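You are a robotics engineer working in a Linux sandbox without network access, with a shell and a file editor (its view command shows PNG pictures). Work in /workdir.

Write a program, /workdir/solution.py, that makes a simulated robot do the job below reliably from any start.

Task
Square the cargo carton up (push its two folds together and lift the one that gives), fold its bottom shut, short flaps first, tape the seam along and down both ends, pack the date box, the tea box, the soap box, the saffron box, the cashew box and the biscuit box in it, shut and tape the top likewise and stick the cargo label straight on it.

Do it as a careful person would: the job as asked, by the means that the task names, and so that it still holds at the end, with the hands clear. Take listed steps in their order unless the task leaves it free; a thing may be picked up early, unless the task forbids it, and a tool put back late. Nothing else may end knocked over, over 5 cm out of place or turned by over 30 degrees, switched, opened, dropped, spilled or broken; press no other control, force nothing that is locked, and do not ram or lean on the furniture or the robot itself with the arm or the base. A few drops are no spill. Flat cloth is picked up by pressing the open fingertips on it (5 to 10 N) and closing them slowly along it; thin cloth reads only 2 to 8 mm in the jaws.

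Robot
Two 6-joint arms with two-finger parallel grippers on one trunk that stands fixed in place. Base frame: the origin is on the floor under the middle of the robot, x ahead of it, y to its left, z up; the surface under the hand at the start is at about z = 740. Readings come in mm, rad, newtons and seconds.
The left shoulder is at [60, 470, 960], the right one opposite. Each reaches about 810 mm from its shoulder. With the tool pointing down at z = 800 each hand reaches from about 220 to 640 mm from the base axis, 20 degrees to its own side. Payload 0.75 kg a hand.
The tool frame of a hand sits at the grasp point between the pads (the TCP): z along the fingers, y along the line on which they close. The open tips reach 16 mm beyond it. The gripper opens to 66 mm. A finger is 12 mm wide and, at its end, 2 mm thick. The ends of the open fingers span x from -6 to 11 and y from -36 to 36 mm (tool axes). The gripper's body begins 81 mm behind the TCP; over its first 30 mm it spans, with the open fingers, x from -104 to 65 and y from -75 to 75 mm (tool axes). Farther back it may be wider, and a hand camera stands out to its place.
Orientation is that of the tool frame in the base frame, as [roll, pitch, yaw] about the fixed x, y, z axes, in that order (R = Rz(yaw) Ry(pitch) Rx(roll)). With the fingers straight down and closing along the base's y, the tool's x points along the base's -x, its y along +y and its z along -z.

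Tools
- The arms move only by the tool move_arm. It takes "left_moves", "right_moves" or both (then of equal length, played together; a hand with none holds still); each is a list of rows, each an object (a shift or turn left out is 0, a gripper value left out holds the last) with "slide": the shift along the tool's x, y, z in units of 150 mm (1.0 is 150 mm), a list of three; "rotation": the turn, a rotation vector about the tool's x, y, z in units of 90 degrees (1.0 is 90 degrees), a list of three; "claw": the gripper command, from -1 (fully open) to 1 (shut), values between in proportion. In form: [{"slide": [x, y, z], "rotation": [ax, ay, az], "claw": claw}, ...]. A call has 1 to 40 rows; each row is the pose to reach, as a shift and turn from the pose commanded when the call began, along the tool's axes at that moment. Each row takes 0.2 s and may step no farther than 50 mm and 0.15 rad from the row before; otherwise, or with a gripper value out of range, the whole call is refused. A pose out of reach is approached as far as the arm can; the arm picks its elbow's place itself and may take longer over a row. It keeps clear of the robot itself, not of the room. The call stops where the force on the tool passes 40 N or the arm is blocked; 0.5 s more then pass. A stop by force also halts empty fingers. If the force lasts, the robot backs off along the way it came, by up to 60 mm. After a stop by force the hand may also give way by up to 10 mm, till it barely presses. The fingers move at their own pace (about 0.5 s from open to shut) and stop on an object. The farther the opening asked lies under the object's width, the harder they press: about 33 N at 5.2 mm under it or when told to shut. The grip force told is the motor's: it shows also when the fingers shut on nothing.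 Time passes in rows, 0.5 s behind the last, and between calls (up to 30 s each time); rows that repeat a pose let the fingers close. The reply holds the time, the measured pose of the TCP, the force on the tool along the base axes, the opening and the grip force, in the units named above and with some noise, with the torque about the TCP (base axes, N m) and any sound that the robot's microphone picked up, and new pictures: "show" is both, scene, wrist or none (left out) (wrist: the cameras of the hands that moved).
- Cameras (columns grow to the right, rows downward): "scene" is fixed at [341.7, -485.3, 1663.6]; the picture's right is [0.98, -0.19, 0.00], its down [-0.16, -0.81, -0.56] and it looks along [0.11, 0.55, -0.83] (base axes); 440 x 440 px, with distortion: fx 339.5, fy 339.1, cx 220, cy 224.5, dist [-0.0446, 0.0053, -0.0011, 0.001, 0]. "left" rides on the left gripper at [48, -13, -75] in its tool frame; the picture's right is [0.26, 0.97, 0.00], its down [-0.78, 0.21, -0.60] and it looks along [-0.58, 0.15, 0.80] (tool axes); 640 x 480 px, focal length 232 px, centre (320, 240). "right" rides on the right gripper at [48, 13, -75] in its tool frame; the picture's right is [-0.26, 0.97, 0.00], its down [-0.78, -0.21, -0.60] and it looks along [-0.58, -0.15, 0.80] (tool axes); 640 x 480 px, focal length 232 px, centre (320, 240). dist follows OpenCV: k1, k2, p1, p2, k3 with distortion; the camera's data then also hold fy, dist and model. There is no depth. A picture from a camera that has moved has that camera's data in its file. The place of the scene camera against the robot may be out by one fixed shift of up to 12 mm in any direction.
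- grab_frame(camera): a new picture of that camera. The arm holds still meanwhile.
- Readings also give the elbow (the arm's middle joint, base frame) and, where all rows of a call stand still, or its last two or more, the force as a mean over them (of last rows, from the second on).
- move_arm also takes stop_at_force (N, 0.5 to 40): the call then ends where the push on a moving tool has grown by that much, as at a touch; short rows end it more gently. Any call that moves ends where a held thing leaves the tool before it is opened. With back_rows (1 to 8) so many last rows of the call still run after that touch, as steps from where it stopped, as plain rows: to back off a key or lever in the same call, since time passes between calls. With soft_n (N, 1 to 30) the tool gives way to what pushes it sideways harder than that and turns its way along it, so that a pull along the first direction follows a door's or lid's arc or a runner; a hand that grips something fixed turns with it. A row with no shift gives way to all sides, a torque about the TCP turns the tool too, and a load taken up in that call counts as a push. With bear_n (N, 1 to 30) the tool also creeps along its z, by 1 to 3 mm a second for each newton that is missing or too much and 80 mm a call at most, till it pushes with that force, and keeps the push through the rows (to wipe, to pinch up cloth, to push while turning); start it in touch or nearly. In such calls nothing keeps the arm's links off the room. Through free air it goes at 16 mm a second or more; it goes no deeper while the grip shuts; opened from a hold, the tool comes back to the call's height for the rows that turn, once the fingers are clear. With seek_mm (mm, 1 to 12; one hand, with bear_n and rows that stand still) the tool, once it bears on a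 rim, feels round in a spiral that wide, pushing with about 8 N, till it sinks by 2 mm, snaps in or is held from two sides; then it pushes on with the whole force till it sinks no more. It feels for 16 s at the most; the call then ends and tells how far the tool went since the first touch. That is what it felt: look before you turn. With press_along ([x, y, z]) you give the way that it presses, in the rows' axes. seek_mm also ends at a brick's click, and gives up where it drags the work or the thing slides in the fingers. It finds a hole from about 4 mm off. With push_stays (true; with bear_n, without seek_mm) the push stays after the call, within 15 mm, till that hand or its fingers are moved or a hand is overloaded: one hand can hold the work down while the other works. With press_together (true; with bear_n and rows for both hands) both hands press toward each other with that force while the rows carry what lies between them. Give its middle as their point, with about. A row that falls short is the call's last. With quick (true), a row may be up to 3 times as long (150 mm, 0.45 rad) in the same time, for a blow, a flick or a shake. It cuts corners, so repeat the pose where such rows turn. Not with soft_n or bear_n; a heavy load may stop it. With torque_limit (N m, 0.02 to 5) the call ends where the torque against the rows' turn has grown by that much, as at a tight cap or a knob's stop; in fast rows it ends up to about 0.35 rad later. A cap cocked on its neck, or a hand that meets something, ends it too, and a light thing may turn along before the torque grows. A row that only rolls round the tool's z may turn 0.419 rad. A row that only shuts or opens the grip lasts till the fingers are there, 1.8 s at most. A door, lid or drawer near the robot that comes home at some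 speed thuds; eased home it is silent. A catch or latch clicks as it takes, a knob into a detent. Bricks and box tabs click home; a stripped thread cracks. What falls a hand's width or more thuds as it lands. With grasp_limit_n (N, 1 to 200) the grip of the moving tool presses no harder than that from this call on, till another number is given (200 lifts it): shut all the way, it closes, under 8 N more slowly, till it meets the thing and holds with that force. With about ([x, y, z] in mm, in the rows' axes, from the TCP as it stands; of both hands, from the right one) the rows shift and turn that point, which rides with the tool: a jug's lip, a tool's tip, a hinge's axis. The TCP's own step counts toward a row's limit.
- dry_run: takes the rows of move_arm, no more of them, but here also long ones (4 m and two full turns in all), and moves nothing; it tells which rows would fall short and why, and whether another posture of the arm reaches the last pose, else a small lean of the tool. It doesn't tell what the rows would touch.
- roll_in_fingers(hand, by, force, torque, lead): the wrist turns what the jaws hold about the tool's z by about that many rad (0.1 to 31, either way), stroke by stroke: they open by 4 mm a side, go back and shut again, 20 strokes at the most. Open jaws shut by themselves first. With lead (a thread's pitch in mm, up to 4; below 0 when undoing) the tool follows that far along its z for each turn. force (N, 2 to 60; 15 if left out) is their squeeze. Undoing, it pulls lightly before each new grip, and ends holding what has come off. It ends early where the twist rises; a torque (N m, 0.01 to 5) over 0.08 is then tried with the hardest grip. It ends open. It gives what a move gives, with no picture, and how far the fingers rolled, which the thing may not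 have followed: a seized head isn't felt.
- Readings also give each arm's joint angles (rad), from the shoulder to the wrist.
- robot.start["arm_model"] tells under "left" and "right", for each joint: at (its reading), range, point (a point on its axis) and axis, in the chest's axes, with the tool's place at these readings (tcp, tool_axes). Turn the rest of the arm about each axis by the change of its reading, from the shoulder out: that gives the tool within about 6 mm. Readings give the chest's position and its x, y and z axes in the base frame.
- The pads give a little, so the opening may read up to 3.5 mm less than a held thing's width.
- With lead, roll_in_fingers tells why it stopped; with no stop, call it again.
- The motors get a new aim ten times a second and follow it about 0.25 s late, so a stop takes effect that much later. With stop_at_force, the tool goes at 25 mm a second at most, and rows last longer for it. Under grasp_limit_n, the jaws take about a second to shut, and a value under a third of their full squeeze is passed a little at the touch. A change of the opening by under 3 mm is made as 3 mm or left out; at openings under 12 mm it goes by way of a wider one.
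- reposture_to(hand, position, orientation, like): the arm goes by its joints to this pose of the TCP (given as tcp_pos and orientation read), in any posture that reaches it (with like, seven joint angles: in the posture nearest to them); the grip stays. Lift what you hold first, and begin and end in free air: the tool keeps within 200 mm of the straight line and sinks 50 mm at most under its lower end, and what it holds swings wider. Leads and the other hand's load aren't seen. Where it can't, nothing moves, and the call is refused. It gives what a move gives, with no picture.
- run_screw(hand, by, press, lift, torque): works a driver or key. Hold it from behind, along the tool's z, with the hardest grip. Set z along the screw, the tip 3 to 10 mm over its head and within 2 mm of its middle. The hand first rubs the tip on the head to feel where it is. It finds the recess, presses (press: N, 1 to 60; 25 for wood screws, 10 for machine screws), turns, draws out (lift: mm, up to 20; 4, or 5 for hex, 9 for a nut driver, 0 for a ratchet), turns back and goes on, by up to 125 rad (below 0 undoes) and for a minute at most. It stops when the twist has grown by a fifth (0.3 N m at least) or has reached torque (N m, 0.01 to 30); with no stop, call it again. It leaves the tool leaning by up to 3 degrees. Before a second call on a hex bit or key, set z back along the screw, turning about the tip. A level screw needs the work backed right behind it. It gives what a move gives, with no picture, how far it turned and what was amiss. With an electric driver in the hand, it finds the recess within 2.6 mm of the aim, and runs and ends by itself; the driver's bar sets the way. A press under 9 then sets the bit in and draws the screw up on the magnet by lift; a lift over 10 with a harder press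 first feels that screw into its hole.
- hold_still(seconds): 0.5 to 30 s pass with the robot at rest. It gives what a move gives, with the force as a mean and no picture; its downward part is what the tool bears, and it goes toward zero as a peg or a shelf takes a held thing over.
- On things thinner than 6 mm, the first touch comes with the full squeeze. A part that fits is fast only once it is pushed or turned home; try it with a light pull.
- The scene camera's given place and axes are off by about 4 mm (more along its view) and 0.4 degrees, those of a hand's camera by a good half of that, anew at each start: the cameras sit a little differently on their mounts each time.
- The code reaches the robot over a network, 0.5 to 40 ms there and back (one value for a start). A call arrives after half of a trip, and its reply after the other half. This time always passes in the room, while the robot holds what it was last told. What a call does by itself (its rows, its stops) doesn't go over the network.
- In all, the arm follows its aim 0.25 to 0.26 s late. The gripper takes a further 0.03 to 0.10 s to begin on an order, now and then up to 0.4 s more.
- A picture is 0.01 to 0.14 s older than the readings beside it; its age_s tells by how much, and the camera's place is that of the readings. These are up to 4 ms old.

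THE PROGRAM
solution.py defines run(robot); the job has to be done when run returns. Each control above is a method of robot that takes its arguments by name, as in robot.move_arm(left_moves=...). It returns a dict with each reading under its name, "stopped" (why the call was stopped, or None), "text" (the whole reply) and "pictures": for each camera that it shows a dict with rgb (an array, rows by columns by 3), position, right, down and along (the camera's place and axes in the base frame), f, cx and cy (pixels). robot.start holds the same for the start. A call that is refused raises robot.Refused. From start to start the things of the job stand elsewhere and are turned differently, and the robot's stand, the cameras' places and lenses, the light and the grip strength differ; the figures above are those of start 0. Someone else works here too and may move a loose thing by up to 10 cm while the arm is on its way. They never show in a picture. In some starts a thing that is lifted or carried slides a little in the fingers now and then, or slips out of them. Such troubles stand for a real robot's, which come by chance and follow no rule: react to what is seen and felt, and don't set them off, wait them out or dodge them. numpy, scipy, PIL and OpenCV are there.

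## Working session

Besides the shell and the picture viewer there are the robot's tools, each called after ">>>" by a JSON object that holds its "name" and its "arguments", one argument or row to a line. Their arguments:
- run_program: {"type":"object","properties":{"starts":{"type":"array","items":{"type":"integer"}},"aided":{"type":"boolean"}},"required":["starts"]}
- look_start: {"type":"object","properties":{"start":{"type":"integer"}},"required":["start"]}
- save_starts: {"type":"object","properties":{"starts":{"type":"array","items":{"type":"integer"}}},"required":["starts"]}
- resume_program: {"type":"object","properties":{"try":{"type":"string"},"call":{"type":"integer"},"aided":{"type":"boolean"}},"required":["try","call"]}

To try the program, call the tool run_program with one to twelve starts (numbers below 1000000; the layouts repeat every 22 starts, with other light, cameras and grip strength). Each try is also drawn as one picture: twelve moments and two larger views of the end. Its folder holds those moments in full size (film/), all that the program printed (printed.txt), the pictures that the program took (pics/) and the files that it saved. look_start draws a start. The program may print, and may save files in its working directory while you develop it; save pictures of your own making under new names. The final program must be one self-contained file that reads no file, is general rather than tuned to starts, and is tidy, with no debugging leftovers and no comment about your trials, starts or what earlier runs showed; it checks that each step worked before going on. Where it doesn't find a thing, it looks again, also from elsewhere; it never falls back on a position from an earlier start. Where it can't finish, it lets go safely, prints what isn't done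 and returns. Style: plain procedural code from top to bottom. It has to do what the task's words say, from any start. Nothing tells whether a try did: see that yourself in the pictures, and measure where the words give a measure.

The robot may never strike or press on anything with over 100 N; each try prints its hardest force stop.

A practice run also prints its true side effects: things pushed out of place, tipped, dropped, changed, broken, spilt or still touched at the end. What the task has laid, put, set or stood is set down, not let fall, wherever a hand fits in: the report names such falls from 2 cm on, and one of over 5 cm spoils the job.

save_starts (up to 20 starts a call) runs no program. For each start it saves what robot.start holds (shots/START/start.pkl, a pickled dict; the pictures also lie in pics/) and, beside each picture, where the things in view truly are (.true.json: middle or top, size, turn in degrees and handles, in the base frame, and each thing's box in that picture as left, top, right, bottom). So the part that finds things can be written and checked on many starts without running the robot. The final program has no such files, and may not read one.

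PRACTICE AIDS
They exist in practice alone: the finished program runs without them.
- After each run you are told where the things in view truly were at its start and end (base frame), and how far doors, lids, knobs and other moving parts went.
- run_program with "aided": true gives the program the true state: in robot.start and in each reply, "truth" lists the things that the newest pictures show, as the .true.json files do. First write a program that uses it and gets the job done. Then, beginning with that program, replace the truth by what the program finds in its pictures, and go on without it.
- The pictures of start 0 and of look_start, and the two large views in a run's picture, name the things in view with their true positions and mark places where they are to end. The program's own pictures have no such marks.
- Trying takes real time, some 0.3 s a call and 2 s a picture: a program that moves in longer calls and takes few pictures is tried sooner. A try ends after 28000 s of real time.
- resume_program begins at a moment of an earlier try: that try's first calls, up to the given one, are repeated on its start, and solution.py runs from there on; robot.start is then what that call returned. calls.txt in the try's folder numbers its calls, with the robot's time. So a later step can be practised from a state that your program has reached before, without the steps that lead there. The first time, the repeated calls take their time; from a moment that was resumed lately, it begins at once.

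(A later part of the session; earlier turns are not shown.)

View /workdir/v.png

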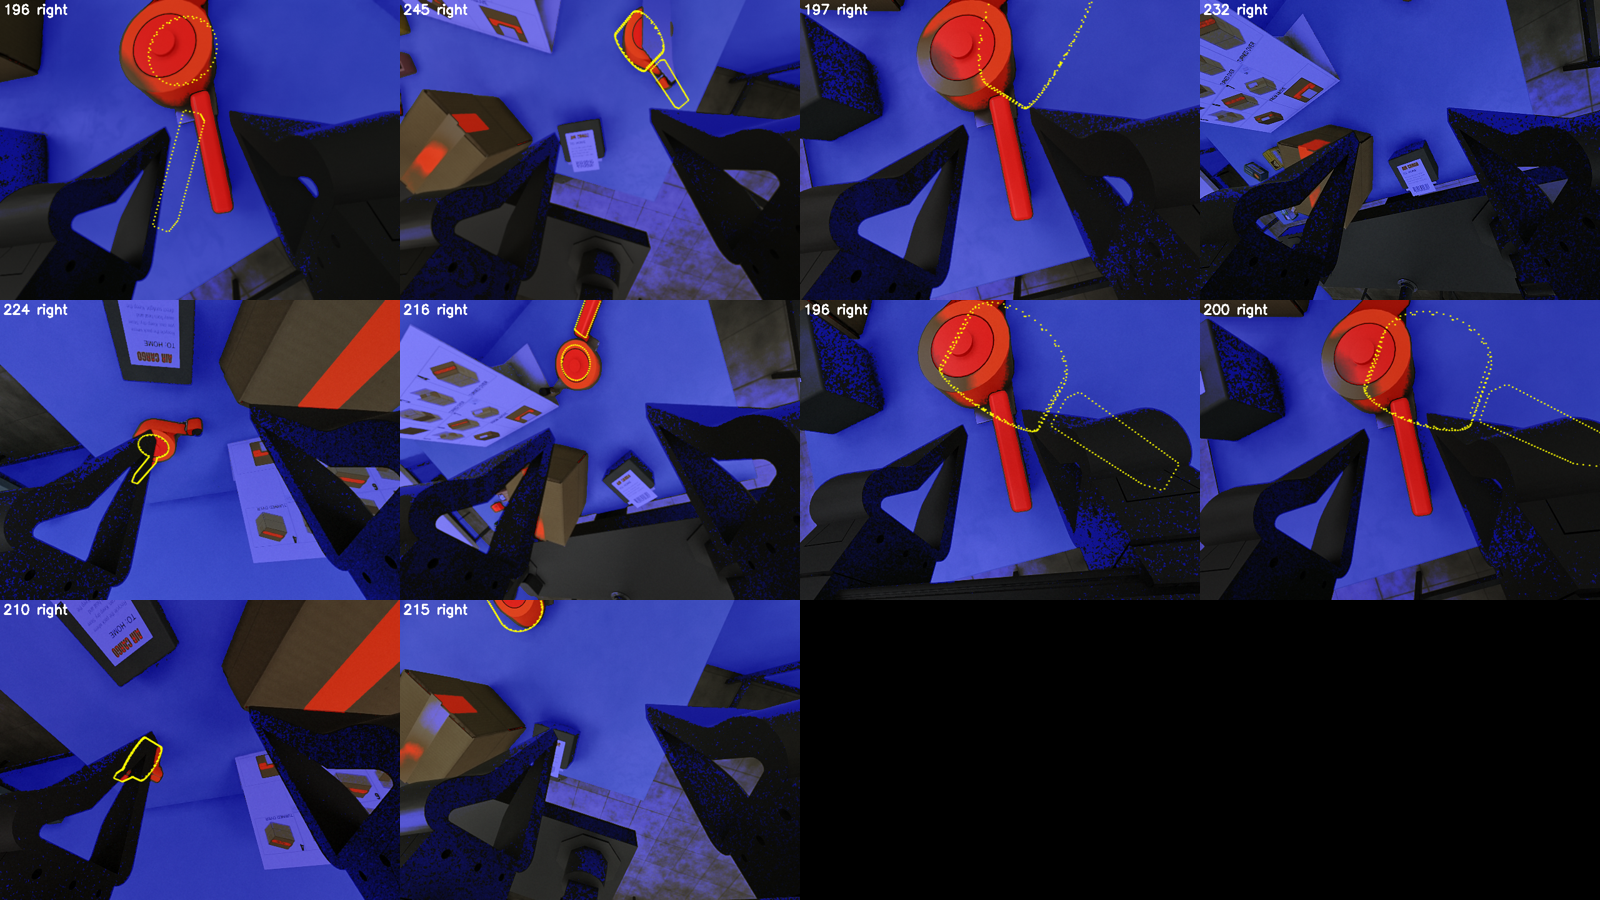

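```bash
cd /workdir; wc -l src/*.py; cat src/p1.py
```

```text
  492 src/p1.py
  360 src/p2.py
  201 src/p3.py
  184 src/p4.py
  136 src/p5.py
  175 src/p6.py
  158 src/p7.py
  111 src/p8.py
   36 src/p9.py
 1853 total
"""Sets up, packs, tapes and labels the cargo carton.

Lengths are in mm, angles in degrees, forces in N, all in the base frame unless said otherwise.
A pose is (point, axes, push): where the tool is to be and the force that it is to exert there.
A block is (middle, axes, half sizes); every thing is modelled as a list of blocks.
The carton's frame has x along the seam and z towards the flaps that are being worked on.
Its sides are numbered 0 (end at +x), 1 (long, at +y), 2 (end at -x) and 3 (long, at -y).
"""
import math

import cv2
import numpy as np
from scipy.optimize import least_squares
from scipy.spatial.transform import Rotation

HANDS = ('left', 'right')
TABLE = 740.0
UP = np.array([0.0, 0.0, 1.0])
NO_PUSH = np.zeros(3)

LINK = {}      # the robot and its last reply
ARM = {}       # for each hand: what it was told, where it is meant to be, what it carries
CAL = {'left': np.zeros(12), 'right': np.zeros(12), 'scene': np.zeros(6)}  # joint and camera offsets
CAST = {'left': (0, 0), 'right': (0, 0), 'scene': (0, 0)}                  # colour cast of each camera
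ROOM = {}      # the blocks that the arms keep clear of, by name
PLACE = {}     # x, y and heading of the loose things
LIE = {}       # for a thing that does not lie flat, the number of the way that it lies
CARTON = {}    # middle, axes, skew and flap angles of the carton
GUN = {}       # roller and axes of the tape gun in the right tool's frame


# ---------------------------------------------------------------- geometry

def sin(angle):
    return math.sin(math.radians(angle))


def cos(angle):
    return math.cos(math.radians(angle))


def atan2(y, x):
    return math.degrees(math.atan2(y, x))


def wrap(angle, period=360):
    return (angle + period / 2) % period - period / 2


def norm(v):
    return float(np.linalg.norm(v))


def unit(v):
    return np.asarray(v, float) / norm(v)


def rx(a):
    return np.array([[1, 0, 0], [0, cos(a), -sin(a)], [0, sin(a), cos(a)]])


def ry(a):
    return np.array([[cos(a), 0, sin(a)], [0, 1, 0], [-sin(a), 0, cos(a)]])


def rz(a):
    return np.array([[cos(a), -sin(a), 0], [sin(a), cos(a), 0], [0, 0, 1]])


def turn(vector):
    return Rotation.from_rotvec(np.radians(vector)).as_matrix()


def turn_of(axes):
    return np.degrees(Rotation.from_matrix(axes).as_rotvec())


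def heading(axes):
    return atan2(axes[1, 0], axes[0, 0])


def frame(z, x):
    """Axes with this z, and with x as near to the given one as can be."""
    z = unit(z)
    x = unit(x - z * np.dot(x, z))
    return np.column_stack([x, np.cross(z, x), z])


def tilted(azimuth, tilt, roll=0.0):
    """A tool that points down and by tilt towards the azimuth."""
    return rz(azimuth) @ ry(180 - tilt) @ rz(roll)


def at(point, axes, spot=(0, 0, 0), push=NO_PUSH):
    """The pose that puts a spot of the tool on a point."""
    return np.asarray(point, float) - axes @ np.asarray(spot, float), axes, np.asarray(push, float)


def moved(pose, shift):
    return pose[0] + shift, pose[1], NO_PUSH


def between(a, b, share):
    axes = a[1] @ turn(turn_of(a[1].T @ b[1]) * share)
    return a[0] + (b[0] - a[0]) * share, axes, a[2] + (b[2] - a[2]) * share


def steps_between(a, b, step, swing):
    return max(1, math.ceil(max(norm(b[0] - a[0]) / step, norm(turn_of(a[1].T @ b[1])) / swing, norm(b[2] - a[2]) / 2)))


def block(middle, axes, half):
    return np.asarray(middle, float), axes, np.asarray(half, float)


def placed(blocks, place):
    """Blocks given round a point of the table, put at (x, y, heading)."""
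    axes = rz(place[2])
    return [(axes @ c + [place[0], place[1], TABLE], axes @ R, half) for c, R, half in blocks]


def distances(points, blocks):
    """How far each point is from the nearest block; below zero inside."""
    c, R, half = (np.array(x) for x in zip(*blocks))
    d = np.abs(np.einsum('nbi,bij->nbj', points[:, None] - c, R)) - half
    return (np.linalg.norm(np.maximum(d, 0), axis=2) + np.minimum(d.max(2), 0)).min(1)


def need(condition, trouble):
    if not condition:
        raise RuntimeError(trouble)


def cheapest(places, near, cost, scale):
    """The place for which its cost and its distance from near, counted in scales, are least together."""
    best = (np.inf, near)
    for place in sorted(places, key=lambda place: norm(place - near)):
        if norm(place - near) / scale < best[0]:
            best = min(best, (cost(place) + norm(place - near) / scale, place), key=lambda x: x[0])
    return best[1]


# ---------------------------------------------------------------- the arms' kinematics

MIRROR = {'left': -1.0, 'right': 1.0}
SHOULDER = {'left': np.array([60.0, 470, 960]), 'right': np.array([60.0, -470, 960])}
UPPER_ARM, FOREARM, HAND = np.array([59.55, 0, 300]), 300.0, 199.7
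EASY_REACH = 593.0   # from shoulder to wrist
TIP = (2, 0, 16)
LIMITS = np.array([[-174, 174], [-103, 69], [12, 177], [-174, 174], [-104, 125], [-174, 174]])
JOINT_COST = np.array([1.5, 1.5, 1.2, 0.5, 0.7, 0.3])


def chain(hand, q):
    """Elbow, wrist, tool point and tool axes."""
    s = MIRROR[hand]
    elbow = SHOULDER[hand] + rz(s * q[0]) @ ry(q[1]) @ UPPER_ARM
    fore = rz(s * q[0]) @ ry(q[1] + q[2])
    wrist = elbow + fore[:, 2] * FOREARM
    axes = fore @ rz(s * q[3]) @ ry(q[4]) @ rz(s * q[5])
    return elbow, wrist, wrist + axes[:, 2] * HAND, axes


def forward(hand, q):
    return chain(hand, q)[2:] + (NO_PUSH,)


def eased(hand, pose):
    """The pose, leaned a little about the hand's working point if the arm would have to stretch for it."""
    pivot, wrist = pose[0] + pose[1] @ ARM[hand]['pivot'], pose[0] - pose[1][:, 2] * HAND
    excess = norm(wrist - SHOULDER[hand]) - EASY_REACH
    if excess <= 0:
        return pose
    axis = np.cross(unit(wrist - SHOULDER[hand]), wrist - pivot)
    change = turn(unit(axis) * min(math.degrees(0.88 * excess / norm(axis)), 10))
    return pivot + change @ (pose[0] - pivot), change @ pose[1], pose[2]


def postures(hand, pose):
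    """All joint angles that reach a pose."""
    s, upper, pose = MIRROR[hand], norm(UPPER_ARM), eased(hand, pose)
    w = pose[0] - pose[1][:, 2] * HAND - SHOULDER[hand]
    c = (w @ w - upper ** 2 - FOREARM ** 2) / (2 * upper * FOREARM)
    if abs(c) > 1:
        return []
    bend, crank = math.degrees(math.acos(c)), atan2(UPPER_ARM[0], UPPER_ARM[2])
    q0 = s * atan2(w[1], w[0])
    q1 = atan2(math.hypot(w[0], w[1]), w[2]) - atan2(FOREARM * sin(bend), upper + FOREARM * c) - crank
    q2 = bend + crank
    M = (rz(s * q0) @ ry(q1 + q2)).T @ pose[1]
    both = [np.array([q0, q1, q2, s * atan2(f * M[1, 2], f * M[0, 2]), f * atan2(math.hypot(M[0, 2], M[1, 2]), M[2, 2]),
                      s * atan2(f * M[2, 1], -f * M[2, 0])]) for f in (1, -1)]
    return [q for q in both if np.all(q >= LIMITS[:, 0]) and np.all(q <= LIMITS[:, 1])]


def follow(hand, q, poses):
    """The joint angles along the poses, going on from q; None if the arm cannot follow."""
    run = []
    for pose in poses:
        options = [pose[3]] if len(pose) > 3 else postures(hand, pose)
        options = [o for o in options if np.abs(o - q).max() < 80]
        if not options:
            return None
        q = min(options, key=lambda o: np.abs(o - q).sum())
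        run.append(q)
    return np.array(run)


def strain(run):
    """How far a run of joint angles gets into the straight wrist, the straight elbow or the joints' ends."""
    near_end = np.maximum(LIMITS[:, 0] + 10 - run, run - LIMITS[:, 1] + 10).max()
    return max(0, near_end) + max(0, 16 - np.abs(run[:, 4]).min()) + max(0, 28 - run[:, 2].min())


def best_run(hand, poses):
    """Cost and joint angles of the easiest way to follow the poses."""
    best = (np.inf, None)
    for q in postures(hand, poses[0]):
        run = follow(hand, q, poses)
        if run is not None:
            now = ARM[hand]['q']
            cost = np.abs(q - now) @ JOINT_COST / 60 + (q[4] * now[4] < 0) + 2 * strain(run)
            best = min(best, (cost, run), key=lambda x: x[0])
    return best


def jacobian(hand, q):
    s = MIRROR[hand]
    elbow, wrist, point, axes = chain(hand, q)
    waist = rz(s * q[0])
    fore = waist @ ry(q[1] + q[2])
    ways = [s * UP, waist[:, 1], waist[:, 1], s * fore[:, 2], (fore @ rz(s * q[3]))[:, 1], s * axes[:, 2]]
    pivots = [SHOULDER[hand], SHOULDER[hand], elbow, wrist, wrist, wrist]
    return np.column_stack([np.r_[np.cross(a, point - o) / 1000, a] for a, o in zip(ways, pivots)])


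def corrected(hand, q, point, axes, offsets):
    """Where something on the hand truly is, given where the motors put it and the joints' offsets."""
    read, true = forward(hand, q), forward(hand, q + offsets[:6])
    change = true[1] @ read[1].T
    return true[0] + change @ (point - read[0]), change @ axes


# ---------------------------------------------------------------- moving the soft arms

STIFFNESS = np.radians([90, 250, 220, 70, 70, 30])          # N m per degree
SAG = np.array([0, 0.117, 0.127, 0.57, 0.32, 0.3])          # degrees per N m of the arm's own weight
RUB = np.array([0.28, 0.12, 0.13, 0.11, 0.145, 0.28])       # degrees lost to friction
RUB_LOADED = np.array([0.03, 0.062, 0.068, 0.14, 0.05, 0])  # more of that per N m


def joints(hand):
    return np.degrees(np.delete(np.array(LINK['reply'][hand + '_joint angles'], float), 2))


def read_pose(hand):
    reply = LINK['reply']
    return at(reply[hand + '_tcp_pos'], Rotation.from_euler('xyz', reply[hand + '_orientation']).as_matrix())


def pose_of(hand):
    return at(*corrected(hand, joints(hand), *read_pose(hand)[:2], CAL[hand]))


def aim_of(hand):
    return ARM[hand]['aim']


def missed(hand):
    return norm(pose_of(hand)[0] - aim_of(hand)[0])


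def gap_of(hand):
    return LINK['reply'][hand + '_finger_gap']


def own_weight(hand, q, J):
    elbow, wrist, point, axes = chain(hand, q)
    torque = np.zeros(6)
    for where, mass, n in ((elbow, 0.92, 2), (wrist, 0.84, 3), (wrist + axes @ [-7, 0, 100], 0.9, 6)):
        weight = -9.81 * mass * UP
        torque[:n] += (J.T @ np.r_[weight, np.cross((where - point) / 1000, weight)])[:n]
    return torque


def resync(hand):
    """Go on from where the hand is, and tell the commanded pose from the load on its motors."""
    q, reply = joints(hand), LINK['reply']
    J = jacobian(hand, q)
    give = SAG * own_weight(hand, q, J) + J.T @ np.r_[reply[hand + '_wrist_force'], reply[hand + '_moment']] / STIFFNESS
    ARM[hand].update(sent=at(*corrected(hand, q, *read_pose(hand)[:2], -give)), aim=pose_of(hand), q=q + CAL[hand][:6], asked=q - give,
                     way=np.zeros(6), lost=True, anchored=False)


def motor_pose(hand, q, pose):
    """The command that gets the tool to a pose in spite of offsets, sag, load and friction."""
    arm, J = ARM[hand], jacobian(hand, q)
    lift = arm['weight'] * UP
    effort = J.T @ np.r_[pose[2] + lift, np.cross(pose[1] @ arm['lever'] / 1000, lift)]
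    weight = own_weight(hand, q, J)
    asked = q - CAL[hand][:6] + effort / STIFFNESS - SAG * weight
    arm.update(way=np.clip(arm['way'] + (asked - arm['asked']) / 0.17, -1, 1), asked=asked, q=q, aim=pose[:3])
    return forward(hand, asked + arm['way'] * (RUB + RUB_LOADED * np.abs(weight - 0.7 * effort)))


def anchor(hand):
    """After a move through free air, put the miss down to the commanded pose."""
    arm = ARM[hand]
    if arm['anchored']:
        return
    gain = 1.0 if arm['lost'] else 0.65
    read, meant = read_pose(hand), forward(hand, arm['q'] - CAL[hand][:6])
    arm.update(sent=at(arm['sent'][0] + gain * (read[0] - meant[0]), turn(gain * turn_of(read[1] @ meant[1].T)) @ arm['sent'][1]),
               asked=arm['asked'] + gain * (joints(hand) + CAL[hand][:6] - arm['q']), lost=False, anchored=True)


def row_for(hand, pose, gap):
    point, axes = ARM[hand]['sent'][:2]
    row = {'slide': list(axes.T @ (pose[0] - point) / 150), 'rotation': list(turn_of(axes.T @ pose[1]) / 90)}
    if gap is not None:
        row['claw'] = float(np.clip(1 - gap / 33, -1, 1))
    return row


def play(paths, gaps=None, free=False, **options):
    """Send the hands along equally long lists of poses. Returns False if the robot cut the move short."""
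    count = len(next(iter(paths.values())))
    gaps = {hand: gap if isinstance(gap, list) else [gap] * count for hand, gap in {**dict.fromkeys(paths), **(gaps or {})}.items()}
    runs = {hand: follow(hand, ARM[hand]['q'], path) for hand, path in paths.items()}
    need(all(run is not None for run in runs.values()), 'a pose is out of reach')
    rows, last = [], {hand: ARM[hand]['sent'] for hand in paths}
    for i in range(count):
        goal = {hand: motor_pose(hand, runs[hand][i], paths[hand][i]) for hand in paths}
        n = max(steps_between(last[hand], goal[hand], 49, 8.4) for hand in paths)
        rows += [(i, {hand: between(last[hand], goal[hand], (k + 1) / n) for hand in paths}) for k in range(n)]
        last = goal
    for first in range(0, len(rows), 40):
        part = rows[first:first + 40]
        moves = {hand + '_moves': [row_for(hand, row[hand], gaps[hand][i]) for i, row in part] for hand in paths}
        reply = LINK['reply'] = LINK['robot'].move_arm(**moves, **options)
        for hand in paths:
            ARM[hand].update(sent=part[-1][1][hand], anchored=False)
        if reply['stopped'] or 'out of reach' in reply['text']:
            for hand in HANDS:
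                if hand in paths:
                    resync(hand)
                elif reply['stopped']:
                    ARM[hand]['sent'] = read_pose(hand)
            if 'left the tool' not in (reply['stopped'] or '') or any(len(ARM[hand]['held']) for hand in paths):
                return False
            i = part[int(reply['stopped'].split('row ')[1].split()[0]) - 1][0]
            return play({hand: paths[hand][i:] for hand in paths}, {hand: gaps[hand][i:] for hand in paths}, free, **options)
    if free:
        for hand in paths:
            anchor(hand)
    return True


def glide_both(stations, gaps=None, step=12, free=False):
    """Move in straight lines; the hands pass each station, a dict of poses, together."""
    now = {hand: aim_of(hand) for hand in stations[0]}
    paths = {hand: [] for hand in now}
    for station in stations:
        n = max(steps_between(now[hand], station[hand], step, 5.7) for hand in now)
        for hand in now:
            paths[hand] += [between(now[hand], station[hand], (k + 1) / n) for k in range(n)]
        now = station
    return play(paths, gaps, free)


def glide(hand, *poses, gap=None, step=12, free=False):
    return glide_both([{hand: pose} for pose in poses], {hand: gap}, step, free)


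def grip(hand, gap, **options):
    return play({hand: [aim_of(hand)] * 4}, {hand: gap}, **options)


def wait(seconds):
    LINK['reply'] = LINK['robot'].hold_still(seconds=seconds)


def settle(*hands):
    """Trim out what is left of the miss of hands that are in free air."""
    for _ in range(2):
        off = [hand for hand in hands if norm(pose_of(hand)[0] - aim_of(hand)[0]) > 2
               or norm(turn_of(pose_of(hand)[1].T @ aim_of(hand)[1])) > 0.6]
        if not off:
            return
        for hand in off:
            anchor(hand)
        play({hand: [aim_of(hand)] for hand in off}, free=True)


def carry(hand, balls=(), weight=0.0, lever=(0, 0, 0), pivot=TIP):
    """Note what a hand holds: balls (x, y, z, radius) round it, its weight and its working point, in the tool's frame."""
    ARM[hand].update(held=np.array(balls, float).reshape(-1, 4), weight=weight, lever=np.array(lever, float), pivot=pivot)


# ---------------------------------------------------------------- routes clear of the room

GRIPPER = [(0, y, -95, 23) for y in (-58, -29, 0, 29, 58)] + [(-68, 0, -102, 26), (-95, 0, -108, 28), (0, 0, -130, 34),
                                                              (0, 0, -165, 34), (0, 0, -200, 36)]
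FINGER = [(2, 1, 11, 6), (2, 3, -4, 9), (1, 5, -22, 13), (8, 9, -44, 14), (-7, 9, -44, 14), (13, 12, -66, 16), (-13, 12, -66, 16)]
BEAM = [block((-15, 0, 808), np.eye(3), (200, 700, 25))] + [block(SHOULDER[hand] - 70 * UP, np.eye(3), (60, 60, 70)) for hand in HANDS]


def balls_of(hand, q, gap):
    """Middles and radii of balls that cover the forearm, the hand and what it holds."""
    elbow, wrist, point, axes = chain(hand, q)
    fingers = [(x, s * (gap / 2 + y), z, r) for s in (-1, 1) for x, y, z, r in FINGER]
    tool = np.vstack([GRIPPER, (52, 13 * MIRROR[hand], -84, 21), fingers, ARM[hand]['held']])
    forearm = elbow + np.outer(np.linspace(0, 0.88, 8), wrist - elbow)
    return np.vstack([point + tool[:, :3] @ axes.T, forearm]), np.r_[tool[:, 3], np.full(8, 38.0)]


def room_for(hand, q, gap, without=()):
    """The least distance from the arm to the room, its own stand and (unless left out) the other arm."""
    middles, radii = balls_of(hand, q, gap)
    blocks = BEAM + [b for name, thing in ROOM.items() if name not in without for b in thing]
    least = (distances(middles, blocks) - radii).min()
    other = HANDS[hand == 'left']
    if other not in without:
        others, sizes = balls_of(other, ARM[other]['q'], gap_of(other))
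        least = min(least, (np.linalg.norm(middles[:, None] - others, axis=2) - radii[:, None] - sizes).min() - 10)
    return least


def joint_line(hand, q0, q1):
    """Poses along a straight line in the joints; the wrist is turned before or after it passes straight."""
    stops = [q0, q1]
    b0, b1 = q0[4] - CAL[hand][4], q1[4] - CAL[hand][4]
    if b0 * b1 < 0:
        a, b = (q0 + (q1 - q0) * np.clip((b0 - np.sign(b0) * e) / (b0 - b1), 0, 1) for e in (10, -10))
        before, after = max(abs(b0) - 10, 1e-6), max(abs(b1) - 10, 1e-6)
        a[[3, 5]] = b[[3, 5]] = (q0 + (q1 - q0) * before / (before + after))[[3, 5]]
        straight, e = (a + b) / 2, np.sign(b0) * 3.5 * np.eye(6)[4]
        straight[4] = CAL[hand][4]
        stops = [q0, a, straight + e, straight - e, b, q1]
    path = []
    for a, b in zip(stops, stops[1:]):
        poses = [forward(hand, q) for q in np.linspace(a, b, 7)]
        length = max(max(norm(v[0] - u[0]) / 32, norm(turn_of(u[1].T @ v[1])) / 6.3) for u, v in zip(poses, poses[1:]))
        n = max(1, math.ceil(max(6 * length, np.abs(b - a).max() / 11)))
        path += [forward(hand, q) + (q,) for q in np.linspace(a, b, n + 1)[1:]]
    return path


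def route(hand, goal, gap):
    """A short path to the joint angles that keeps 30 mm from everything, or as much as its ends allow."""
    start, dice = ARM[hand]['q'], np.random.default_rng(0)
    ends = [(q, room_for(hand, q, gap) - 3) for q in (start, goal)]
    best = (np.inf, None, 0)
    for attempt in range(400):
        spread = min(0.15 + attempt / 150, 1.0)
        shares = ((0.5,), (0.15, 0.85), (0.1,), (0.9,))[attempt % 4] if attempt else ()
        vias = [start + (goal - start) * f + spread * dice.normal([0, -23, 0, 0, 0, 0], [23, 17, 23, 34, 29, 29]) for f in shares]
        if vias and strain(np.array(vias)) > 0:
            continue
        stops = [start] + vias + [goal]
        path = [pose for a, b in zip(stops, stops[1:]) for pose in joint_line(hand, a, b)]
        short = 0
        for pose in path:
            wanted = min([30] + [room + 0.9 * np.abs(pose[3] - q) @ JOINT_COST for q, room in ends])
            short = max(short, wanted - room_for(hand, pose[3], gap))
            if 10 * short + len(path) >= best[0]:
                break
        else:
            best = (10 * short + len(path), path, short)
        if best[2] == 0 and (attempt == 0 or attempt > 30):
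            break
    need(best[2] < 28, 'the %s arm has no free way' % hand)
    return best[1]


def travel(hand, *poses, gap=None):
    """Go through free air to the first pose, in a posture from which the others can be followed."""
    run = best_run(hand, poses)[1]
    need(run is not None, 'a pose is out of the %s arm\'s reach' % hand)
    for _ in range(3):
        if play({hand: route(hand, run[0], max(gap or 0, gap_of(hand)))}, {hand: gap}, free=True):
            return True
        if 'left the tool' in (LINK['reply']['stopped'] or ''):
            return False
    need(norm(pose_of(hand)[0] - poses[0][0]) < 25, 'the %s arm is held up' % hand)
    return True


def park(hand):
    travel(hand, at((300, -430 * MIRROR[hand], 1030), tilted(0, 0)))
```

```bash
cd /workdir; cat src/p2.py
```

```text
# ---------------------------------------------------------------- pictures

# hue, its tolerance, least and most saturation, from the logarithms of red / green and green / blue
COLOURS = {'table': (147, 28, 0.1, 0.4), 'card': (61, 19, 0.19, 0.64), 'tape': (61, 13, 0.54, 1.4), 'brown': (58, 20, 0.19, 1.4),
           'red': (8, 14, 0.5, 9), 'date': (42, 12, 0.33, 1.1), 'tea': (140, 18, 0.45, 9), 'soap': (-17, 15, 0.2, 0.7),
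           'saffron': (8, 14, 0.5, 9), 'cashew': (82, 10, 0.6, 9), 'biscuit': (-132, 20, 0.38, 9)}


def ramp(x, zero, one):
    return np.clip((x - zero) / (one - zero), 0, 1)


def view_of(name, picture):
    """A picture with its camera's data and its hue and saturation, freed of the cast that the table shows."""
    soft = cv2.GaussianBlur(picture['rgb'].astype(np.float32), (0, 0), 0.7) + 6
    rg, gb, light = np.log(soft[..., 0] / soft[..., 1]), np.log(soft[..., 1] / soft[..., 2]), soft.max(2) - 6
    table = (rg < -0.08) & (rg > -0.4) & (gb > -0.05) & (gb < 0.3) & (light > 60)
    if table.sum() > 6000:
        CAST[name] = (np.median(rg[table]) + 0.2, np.median(gb[table]) - 0.13)
        light = light * 130 / np.clip(np.percentile(light[table], 75), 90, 190)
    rg, gb = rg - CAST[name][0], gb - CAST[name][1]
    return {'name': name, 'soft': soft, 'light': light, 'hue': np.degrees(np.arctan2(gb, rg)), 'sat': np.hypot(rg, gb), 'colours': {},
            'eye': np.array(picture['position'], float), 'axes': np.column_stack([picture['right'], picture['down'], picture['along']]),
            'focus': np.array([picture['f'], picture.get('fy', picture['f'])]), 'centre': np.array([picture['cx'], picture['cy']]) - 0.5,
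            'lens': np.array(picture.get('dist', np.zeros(5)), float), 'q': joints(name) if name in HANDS else None}


def shoot(*names):
    return [view_of(name, LINK['robot'].grab_frame(camera=name)['pictures'][name]) for name in names]


def colour(view, name):
    """How much each pixel is of a colour, from 0 to 1."""
    known, sat, light = view['colours'], view['sat'], view['light']
    if name not in known:
        if name == 'white':
            known[name] = ramp(sat, 0.15, 0.09) * ramp(light, 95, 135)
        elif name == 'dark':
            known[name] = ramp(sat, 0.2, 0.13) * ramp(light, 105, 85)
        else:
            hue, tolerance, least, most = COLOURS[name]
            known[name] = (ramp(np.abs(wrap(view['hue'] - hue)), tolerance + 4, tolerance - 4) * ramp(light, 15, 30)
                           * ramp(sat, 0.85 * least, 1.15 * least) * ramp(sat, 1.1 * most, 0.9 * most))
    return known[name]


def paint(view, names):
    return np.minimum(sum(colour(view, name) for name in names), 1).astype(np.float32)


def camera(view, cal=None):
    """The true place and axes of a view's camera."""
    offsets = (cal or CAL)[view['name']]
    eye, axes = view['eye'], view['axes']
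    if view['name'] in HANDS:
        eye, axes = corrected(view['name'], view['q'], eye, axes, offsets)
    return eye + axes @ offsets[-6:-3], axes @ turn(offsets[-3:])


def project(view, points, cam=None):
    eye, axes = cam or camera(view)
    c = (points - eye) @ axes
    depth = np.maximum(c[..., 2], 1e-3)
    x, y = c[..., 0] / depth, c[..., 1] / depth
    k1, k2, p1, p2, k3 = view['lens']
    r = np.minimum(x * x + y * y, 2.0)
    grow = 1 + r * (k1 + r * (k2 + r * k3))
    if k1:
        x, y = x * grow + 2 * p1 * x * y + p2 * (r + 2 * x * x), y * grow + p1 * (r + 2 * y * y) + 2 * p2 * x * y
    return np.where(c[..., 2:] > 15, np.stack([x, y], -1) * view['focus'] + view['centre'], -1e4)


def sample(image, pixels):
    """The image at these pixels, zero outside it."""
    flat = np.clip(pixels, -1e4, 1e4).astype(np.float32).reshape(-1, 2)
    padded = np.vstack([flat, np.zeros((256 - len(flat) % 256, 2), np.float32)]).reshape(-1, 256, 2)
    values = cv2.remap(image.astype(np.float32, copy=False), padded[..., 0], padded[..., 1], cv2.INTER_LINEAR)
    return values.reshape((-1,) + image.shape[2:])[:len(flat)].reshape(pixels.shape[:-1] + image.shape[2:])


def blacked_out(view, shapes):
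    """The view without what it shows of the shapes, each given by points on its skin."""
    keep = np.ones_like(view['light'])
    for points in shapes:
        pixels = project(view, points)
        pixels = pixels[np.abs(pixels).max(1) < 5000].astype(np.int32)
        if len(pixels):
            cv2.fillConvexPoly(keep, cv2.convexHull(pixels), 0)
    return dict(view, light=view['light'] * keep, sat=view['sat'] * keep, colours={})


def without_loads(view):
    shell = np.array([unit(np.array(way) - 1.0) for way in np.ndindex(3, 3, 3) if way != (1, 1, 1)])
    return blacked_out(view, [pose_of(hand)[0] + pose_of(hand)[1] @ ball[:3] + ball[3] * shell for hand in HANDS for ball in ARM[hand]['held']])


def look(hand, eye, target, across=(0, 0, 0)):
    """Take a picture of target from eye, or near it, aiming just past the fingers; its rows run along across."""
    mount, past_fingers = (48, 13 * MIRROR[hand], -75), frame((-0.12, 0, 1), (1, 0, 0))
    for nearer, higher in ((0, 0), (0, 40), (50, 0), (50, 60), (110, 60), (110, 130)):
        spot = eye + nearer * unit(SHOULDER[hand] - eye) + higher * UP
        poses = [at(spot, frame(target - spot, (1, 0.01, 0)) @ rz(roll) @ past_fingers.T, mount) for roll in range(0, 360, 15)]
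        options = [best_run(hand, [pose]) + (pose,) for pose in poses]
        for _, run, pose in sorted(options, key=lambda x: x[0] + 6 * norm(np.cross(x[2][1][:, 1], across))):
            if run is not None and strain(run) == 0 and room_for(hand, run[0], 66) > 22:
                travel(hand, pose, gap=None if len(ARM[hand]['held']) else 66)
                return shoot(hand)
    return []


# ---------------------------------------------------------------- fitting models to pictures

def on_blocks(blocks, marks, shift=0):
    """The points of marks: rows of block number, place in the block, way along its edge, way outwards."""
    c, R, half = (np.array(x)[marks[:, 0].astype(int)] for x in zip(*blocks))
    return c + np.einsum('nij,nj->ni', R, marks[:, 1:4] * half + shift)


def covered(blocks, eye, points, within=np.inf):
    """Whether a block lies on the ray from eye through each point, within so many times the point's distance."""
    hit = np.zeros(len(points), bool)
    for c, R, half in blocks:
        start, way = (eye - c) @ R, (points - eye) @ R + 1e-9
        a, b = (-half - start) / way, (half - start) / way
        enter, leave = np.minimum(a, b).max(1), np.maximum(a, b).min(1)
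        hit |= (enter < leave) & (enter > 0) & (enter < within)
    return hit


def outline(blocks, eye, spacing):
    """Marks on the outline of the blocks as seen from eye."""
    marks = []
    for number, (c, R, half) in enumerate(blocks):
        seen_from = (eye - c) @ R
        for k in np.flatnonzero(half >= 4):
            i, j = (k + 1) % 3, (k + 2) % 3
            for si, sj in ((1, 1), (1, -1), (-1, 1), (-1, -1)):
                if (si * seen_from[i] > half[i]) != (sj * seen_from[j] > half[j]):
                    n = max(2, int(2 * half[k] / spacing))
                    edge = np.zeros((n, 10))
                    edge[:, [0, 1 + i, 1 + j, 4 + k, 7 + i, 7 + j]] = number, si, sj, 1, si, sj
                    edge[:, 1 + k] = (2 * np.arange(n) + 1) / n - 1
                    marks.append(edge)
    marks = np.vstack(marks)
    return marks[~covered(blocks, eye, on_blocks(blocks, marks, marks[:, 7:] * 2.5))]


def outline_pixels(view, cam, blocks, spacing):
    """The outline's marks, their pixels and the outward directions there."""
    marks = outline(blocks, cam[0], spacing)
    pixels, along, out = (project(view, on_blocks(blocks, marks, shift), cam) for shift in (0, marks[:, 4:7], marks[:, 7:]))
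    normals = (along - pixels)[:, ::-1] * [1, -1]
    normals *= np.sign(((out - pixels) * normals).sum(1))[:, None] / (np.linalg.norm(normals, axis=1, keepdims=True) + 1e-9)
    return marks, pixels, normals


def find_edges(view, cam, blocks, masks, reach, spacing):
    """For each mark of the outline, the nearest change from the inside to the outside colour within reach."""
    marks, pixels, normals = outline_pixels(view, cam, blocks, spacing)
    offsets = np.arange(-reach - 5, reach + 5.1)
    inner, outer = (sample(mask, pixels[:, None] + offsets[:, None] * normals[:, None]) for mask in masks)
    n = len(offsets) - 10
    score = np.minimum(sum(inner[:, k:k + n] for k in (1, 2, 3)), sum(outer[:, k:k + n] for k in (7, 8, 9))) / 3
    best = np.argmax(score - 0.15 * np.abs(offsets[5:-5]) / reach, 1)
    found = score[np.arange(len(best)), best] > 0.7
    marks, normals, pixels = marks[found], normals[found], (pixels + normals * offsets[5 + best][:, None])[found]
    fine = np.arange(-4.5, 4.6, 0.5)
    shades = sample(view['soft'], pixels[:, None] + fine[:, None] * normals[:, None])
    change = np.maximum(np.einsum('nkc,nc->nk', np.diff(shades, axis=1), shades[:, -3:].mean(1) - shades[:, :3].mean(1)), 0) ** 3
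    return marks, normals, pixels + normals * ((change @ (fine[1:] - 0.25)) / (change.sum(1) + 1e-9))[:, None]


def fit(views, model, guess, doubt, masks, reaches, spacing=8.0, cameras=None):
    """The values near guess for which the blocks of model(values) have the outline that the views show."""
    guess, doubt = np.array(guess, float), np.array(doubt, float)
    if not views:
        return guess
    fixed = [camera(view) for view in views]
    cameras = cameras or (lambda values: fixed)
    sides = [masks(view) for view in views]
    change = np.zeros(len(guess))
    for reach in reaches:
        values = guess + change * doubt
        edges = [find_edges(view, cam, model(values), side, reach, spacing) for view, cam, side in zip(views, cameras(values), sides)]

        def misses(trial):
            blocks = model(guess + trial * doubt)
            miss = np.concatenate([((project(view, on_blocks(blocks, marks), cam) - pixels) * normals).sum(1)
                                   for view, cam, (marks, normals, pixels) in zip(views, cameras(guess + trial * doubt), edges)])
            return np.r_[np.sign(miss) * np.sqrt(np.log1p((miss / (0.15 * reach + 0.3)) ** 2)) / 2, trial]

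        change = least_squares(misses, change, max_nfev=12).x
    return guess + change * doubt


def agreement(views, blocks, masks, spacing=8.0):
    """The share of the outline that the views bear out, of all that they show of it."""
    right = wrong = 0
    for view in views:
        inside, outside = masks(view)
        marks, pixels, normals = outline_pixels(view, camera(view), blocks, spacing)
        inner, outer = pixels - 3.5 * normals, pixels + 3.5 * normals
        right += np.minimum(sample(inside, inner), sample(np.maximum(outside, 0.6 * (1 - inside)), outer)).sum()
        wrong += np.maximum(sample(outside - colour(view, 'dark'), inner), sample(inside, outer)).sum()
    return right / (right + wrong + 4)


def search(views, blocks, shade, headings, centre=(520, 0), radius=(380, 760)):
    """The place (x, y, heading) on the table at which the blocks lie most on, and least beside, the shade."""
    extent = max(norm(c[:2]) + norm((np.abs(R) @ half)[:2]) for c, R, half in blocks)
    cell = 4.0 if extent < 120 else 7.0
    low = min(c[2] - np.abs(R[2]) @ half for c, R, half in blocks)
    high = max(c[2] + np.abs(R[2]) @ half for c, R, half in blocks)
    margin = math.ceil((extent + 20) / cell)

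    def grid(middle, cells, z):
        x, y = np.meshgrid(*(m + cell * np.arange(-n, n + 1) for m, n in zip(middle, cells)), indexing='ij')
        return np.stack([x, y, np.full_like(x, z)], -1)

    heights = np.linspace(low + 1, high - 1, 1 + min(3, int((high - low) / 15)))[::-1]
    cells = [int(r / cell) + margin for r in radius]
    plans = []
    for z in heights:
        pixels = [project(view, grid(centre, cells, TABLE + z)) for view in views]
        seen = sum(sample(1 - 0.9 * colour(view, 'dark'), p) for view, p in zip(views, pixels))
        plans.append((sum(sample(shade(view), p) for view, p in zip(views, pixels)) / (seen + 0.3)).astype(np.float32))
    best = (-np.inf, None)
    for angle in headings:
        away = np.array([distances(grid((0, 0), (margin, margin), z).reshape(-1, 3) @ rz(angle), blocks) for z in heights])
        on, beside = away < cell / 2, (away > cell) & (away < 20)
        kernels = (on / on.sum() - 0.5 * beside / beside.sum()).reshape(-1, 2 * margin + 1, 2 * margin + 1).astype(np.float32)
        score = sum(cv2.filter2D(plan, -1, kernel) for plan, kernel in zip(plans, kernels))[margin:-margin, margin:-margin]
        spot = np.unravel_index(np.argmax(score), score.shape)
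        if score[spot] > best[0]:
            best = (score[spot], np.r_[centre + cell * (np.array(spot) + margin - cells), angle])
    return best[1]


# ---------------------------------------------------------------- the things

BOXES = {'date': (100, 55, 36), 'tea': (90, 52, 40), 'soap': (85, 52, 30),
         'saffron': (60, 45, 22), 'cashew': (85, 50, 38), 'biscuit': (95, 48, 35)}
LABEL_HEIGHT = 75.0
LABEL = [block((0, 0, LABEL_HEIGHT), np.eye(3), (57, 38, 0.2))]
FEEDER = [block((26, 0, 37), np.eye(3), (60, 60, 38))]
LEAFLET = [block((66, 0, 133), ry(26.5), (0.5, 210, 148))]
HUB, ROLLER = np.array([125, 26.4, 0]), np.array([230.4, -35, 0])  # from the middle of the gun's handle
HANDLE = [block((0, 0, 0), np.eye(3), (65, 9.5, 15.5))]
ROLL = [block(HUB, rz(a), (53.5, 7, 25)) for a in range(0, 180, 15)]
HUB_FACE = [block(HUB + 24 * UP, rz(a), (37.7, 5, 1)) for a in range(0, 180, 15)]
NOSE = [block((205, -22, 0), rz(-25), (38, 16, 29))]
GUN_LIES = [(np.eye(3), 29.0), (ry(-21) @ rx(-90), 53.5), (ry(-7) @ rx(90), 59.5)]  # flat or on edge: its axes and its hub's height
LYING = np.array([[0.0, 0, -1], [1, 0, 0], [0, -1, 0]])  # the carton's axes while its bottom faces the robot
FLAT_SKEW = 88.0


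def side_of(skew, k):
    """Side k of the carton in its own frame: middle, outward way, half length and half height."""
    s = 1 if k < 2 else -1
    if k % 2:
        out, middle = np.array([0.0, s, 0]), s * 85 * np.array([sin(skew), cos(skew), 0])
    else:
        out, middle = s * np.array([cos(skew), -sin(skew), 0]), np.array([s * 120.0, 0, 0])
    return middle + 1.75 * out, out, (85, 120)[k % 2], (46.8, 50.8)[k % 2]


def carton_blocks(middle, axes, skew, upper=(0, 0, 0, 0), lower=(0, 0, 0, 0)):
    """Walls and flaps; a flap is at 0 degrees in line with its wall and at 90 when shut."""
    blocks = []
    for k in range(4):
        wall, out, length, height = side_of(skew, k)
        along = np.array([-out[1], out[0], 0])
        blocks.append(block(middle + axes @ wall, axes @ np.column_stack([out, along, UP]), (1.75, length, height)))
        for s, angle in ((1, upper[k]), (-1, lower[k])):
            way, face = s * cos(angle) * UP - sin(angle) * out, s * sin(angle) * UP + cos(angle) * out
            flap = wall + s * height * UP + 43 * way + 1.75 * (face - out)
            blocks.append(block(middle + axes @ flap, axes @ np.column_stack([s * face, along, way]), (1.75, length - 2, 43)))
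    return blocks


def lying(x, y, angle, skew):
    """Middle, axes and skew of the carton when it lies on the long wall whose middle is at x, y."""
    axes = rz(angle) @ LYING
    return np.array([x, y, TABLE + 1.75]) - axes @ side_of(skew, 1)[0], axes, skew


def box_blocks(size):
    return [block((0, 0, size[2] / 2), np.eye(3), np.array(size) / 2)]


def flat_blocks(skew):
    return [(c - TABLE * UP, R, half) for c, R, half in carton_blocks(*lying(0, 0, 0, skew))]


def gun_blocks(parts, lie=0):
    """Parts of the gun, given from the point of the table under its hub."""
    axes, height = GUN_LIES[lie]
    return [(axes @ (c - HUB) + height * UP, axes @ R, half) for c, R, half in parts]


def on_table(view):
    """Masks for the inside and outside of anything coloured that stands on the table."""
    return 1 - paint(view, ('table', 'dark')), colour(view, 'table')


def card_on_table(view):
    return colour(view, 'brown'), colour(view, 'table')


def card_in_room(view):
    return colour(view, 'brown'), paint(view, ('table', 'white'))


def red_on_rest(view):
    return colour(view, 'red'), 1 - colour(view, 'red')


def gun_on_table(view):
    return paint(view, ('red', 'tape')), paint(view, ('table', 'white'))


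def white_on_rest(view):
    return colour(view, 'white'), 1 - colour(view, 'white')


def white_on_table(view):
    return colour(view, 'white'), colour(view, 'table')


def share_of(views, colours, points):
    """The share of these points that the views show in the colours, of those that no arm hides."""
    pixels = [project(view, points) for view in views]
    return (sum(sample(paint(view, colours), p).sum() for view, p in zip(views, pixels))
            / (sum(sample(1 - colour(view, 'dark'), p).sum() for view, p in zip(views, pixels)) + 0.1 * len(points)))


def points_of(blocks, heights=(-1, 0, 1), count=5):
    grid = np.array([(x, y, z) for x in np.linspace(-1, 1, count) for y in np.linspace(-1, 1, count) for z in heights])
    return np.vstack([c + (grid * half) @ R.T for c, R, half in blocks])


def find(views, blocks, colours, own, masks, headings, near=None, others=()):
    """How well the views bear a thing out, and its place: looked for at near first, then all round the other blocks."""
    def shade(view):
        return paint(view, colours) - masks(view)[1]

    best = (0.0, near)
    areas = [] if near is None else [(near[2] + np.arange(-30, 31, 6), near[:2], (radius, radius)) for radius in (24, 130)]
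    for area in areas + [(headings,)] if views else ():
        hidden = [] if area[1:] else [points_of([(c, R, half + 6)], (-1, 1), 3) for c, R, half in others]
        place = search([blacked_out(view, hidden) for view in views] if hidden else views, blocks, shade, *area)
        place = fit(views, lambda values: placed(blocks, values), place, (10, 10, 10), masks, (10, 5, 3), 5.0)
        found = placed(blocks, place)
        score = agreement(views, found, masks, 5.0) * min(1, *[share_of(views, colours, points_of([b], (1,), 14)) / own for b in found[:2]])
        best = max((score, place), best, key=lambda x: x[0])
        if score > 0.7:
            break
    return best
```

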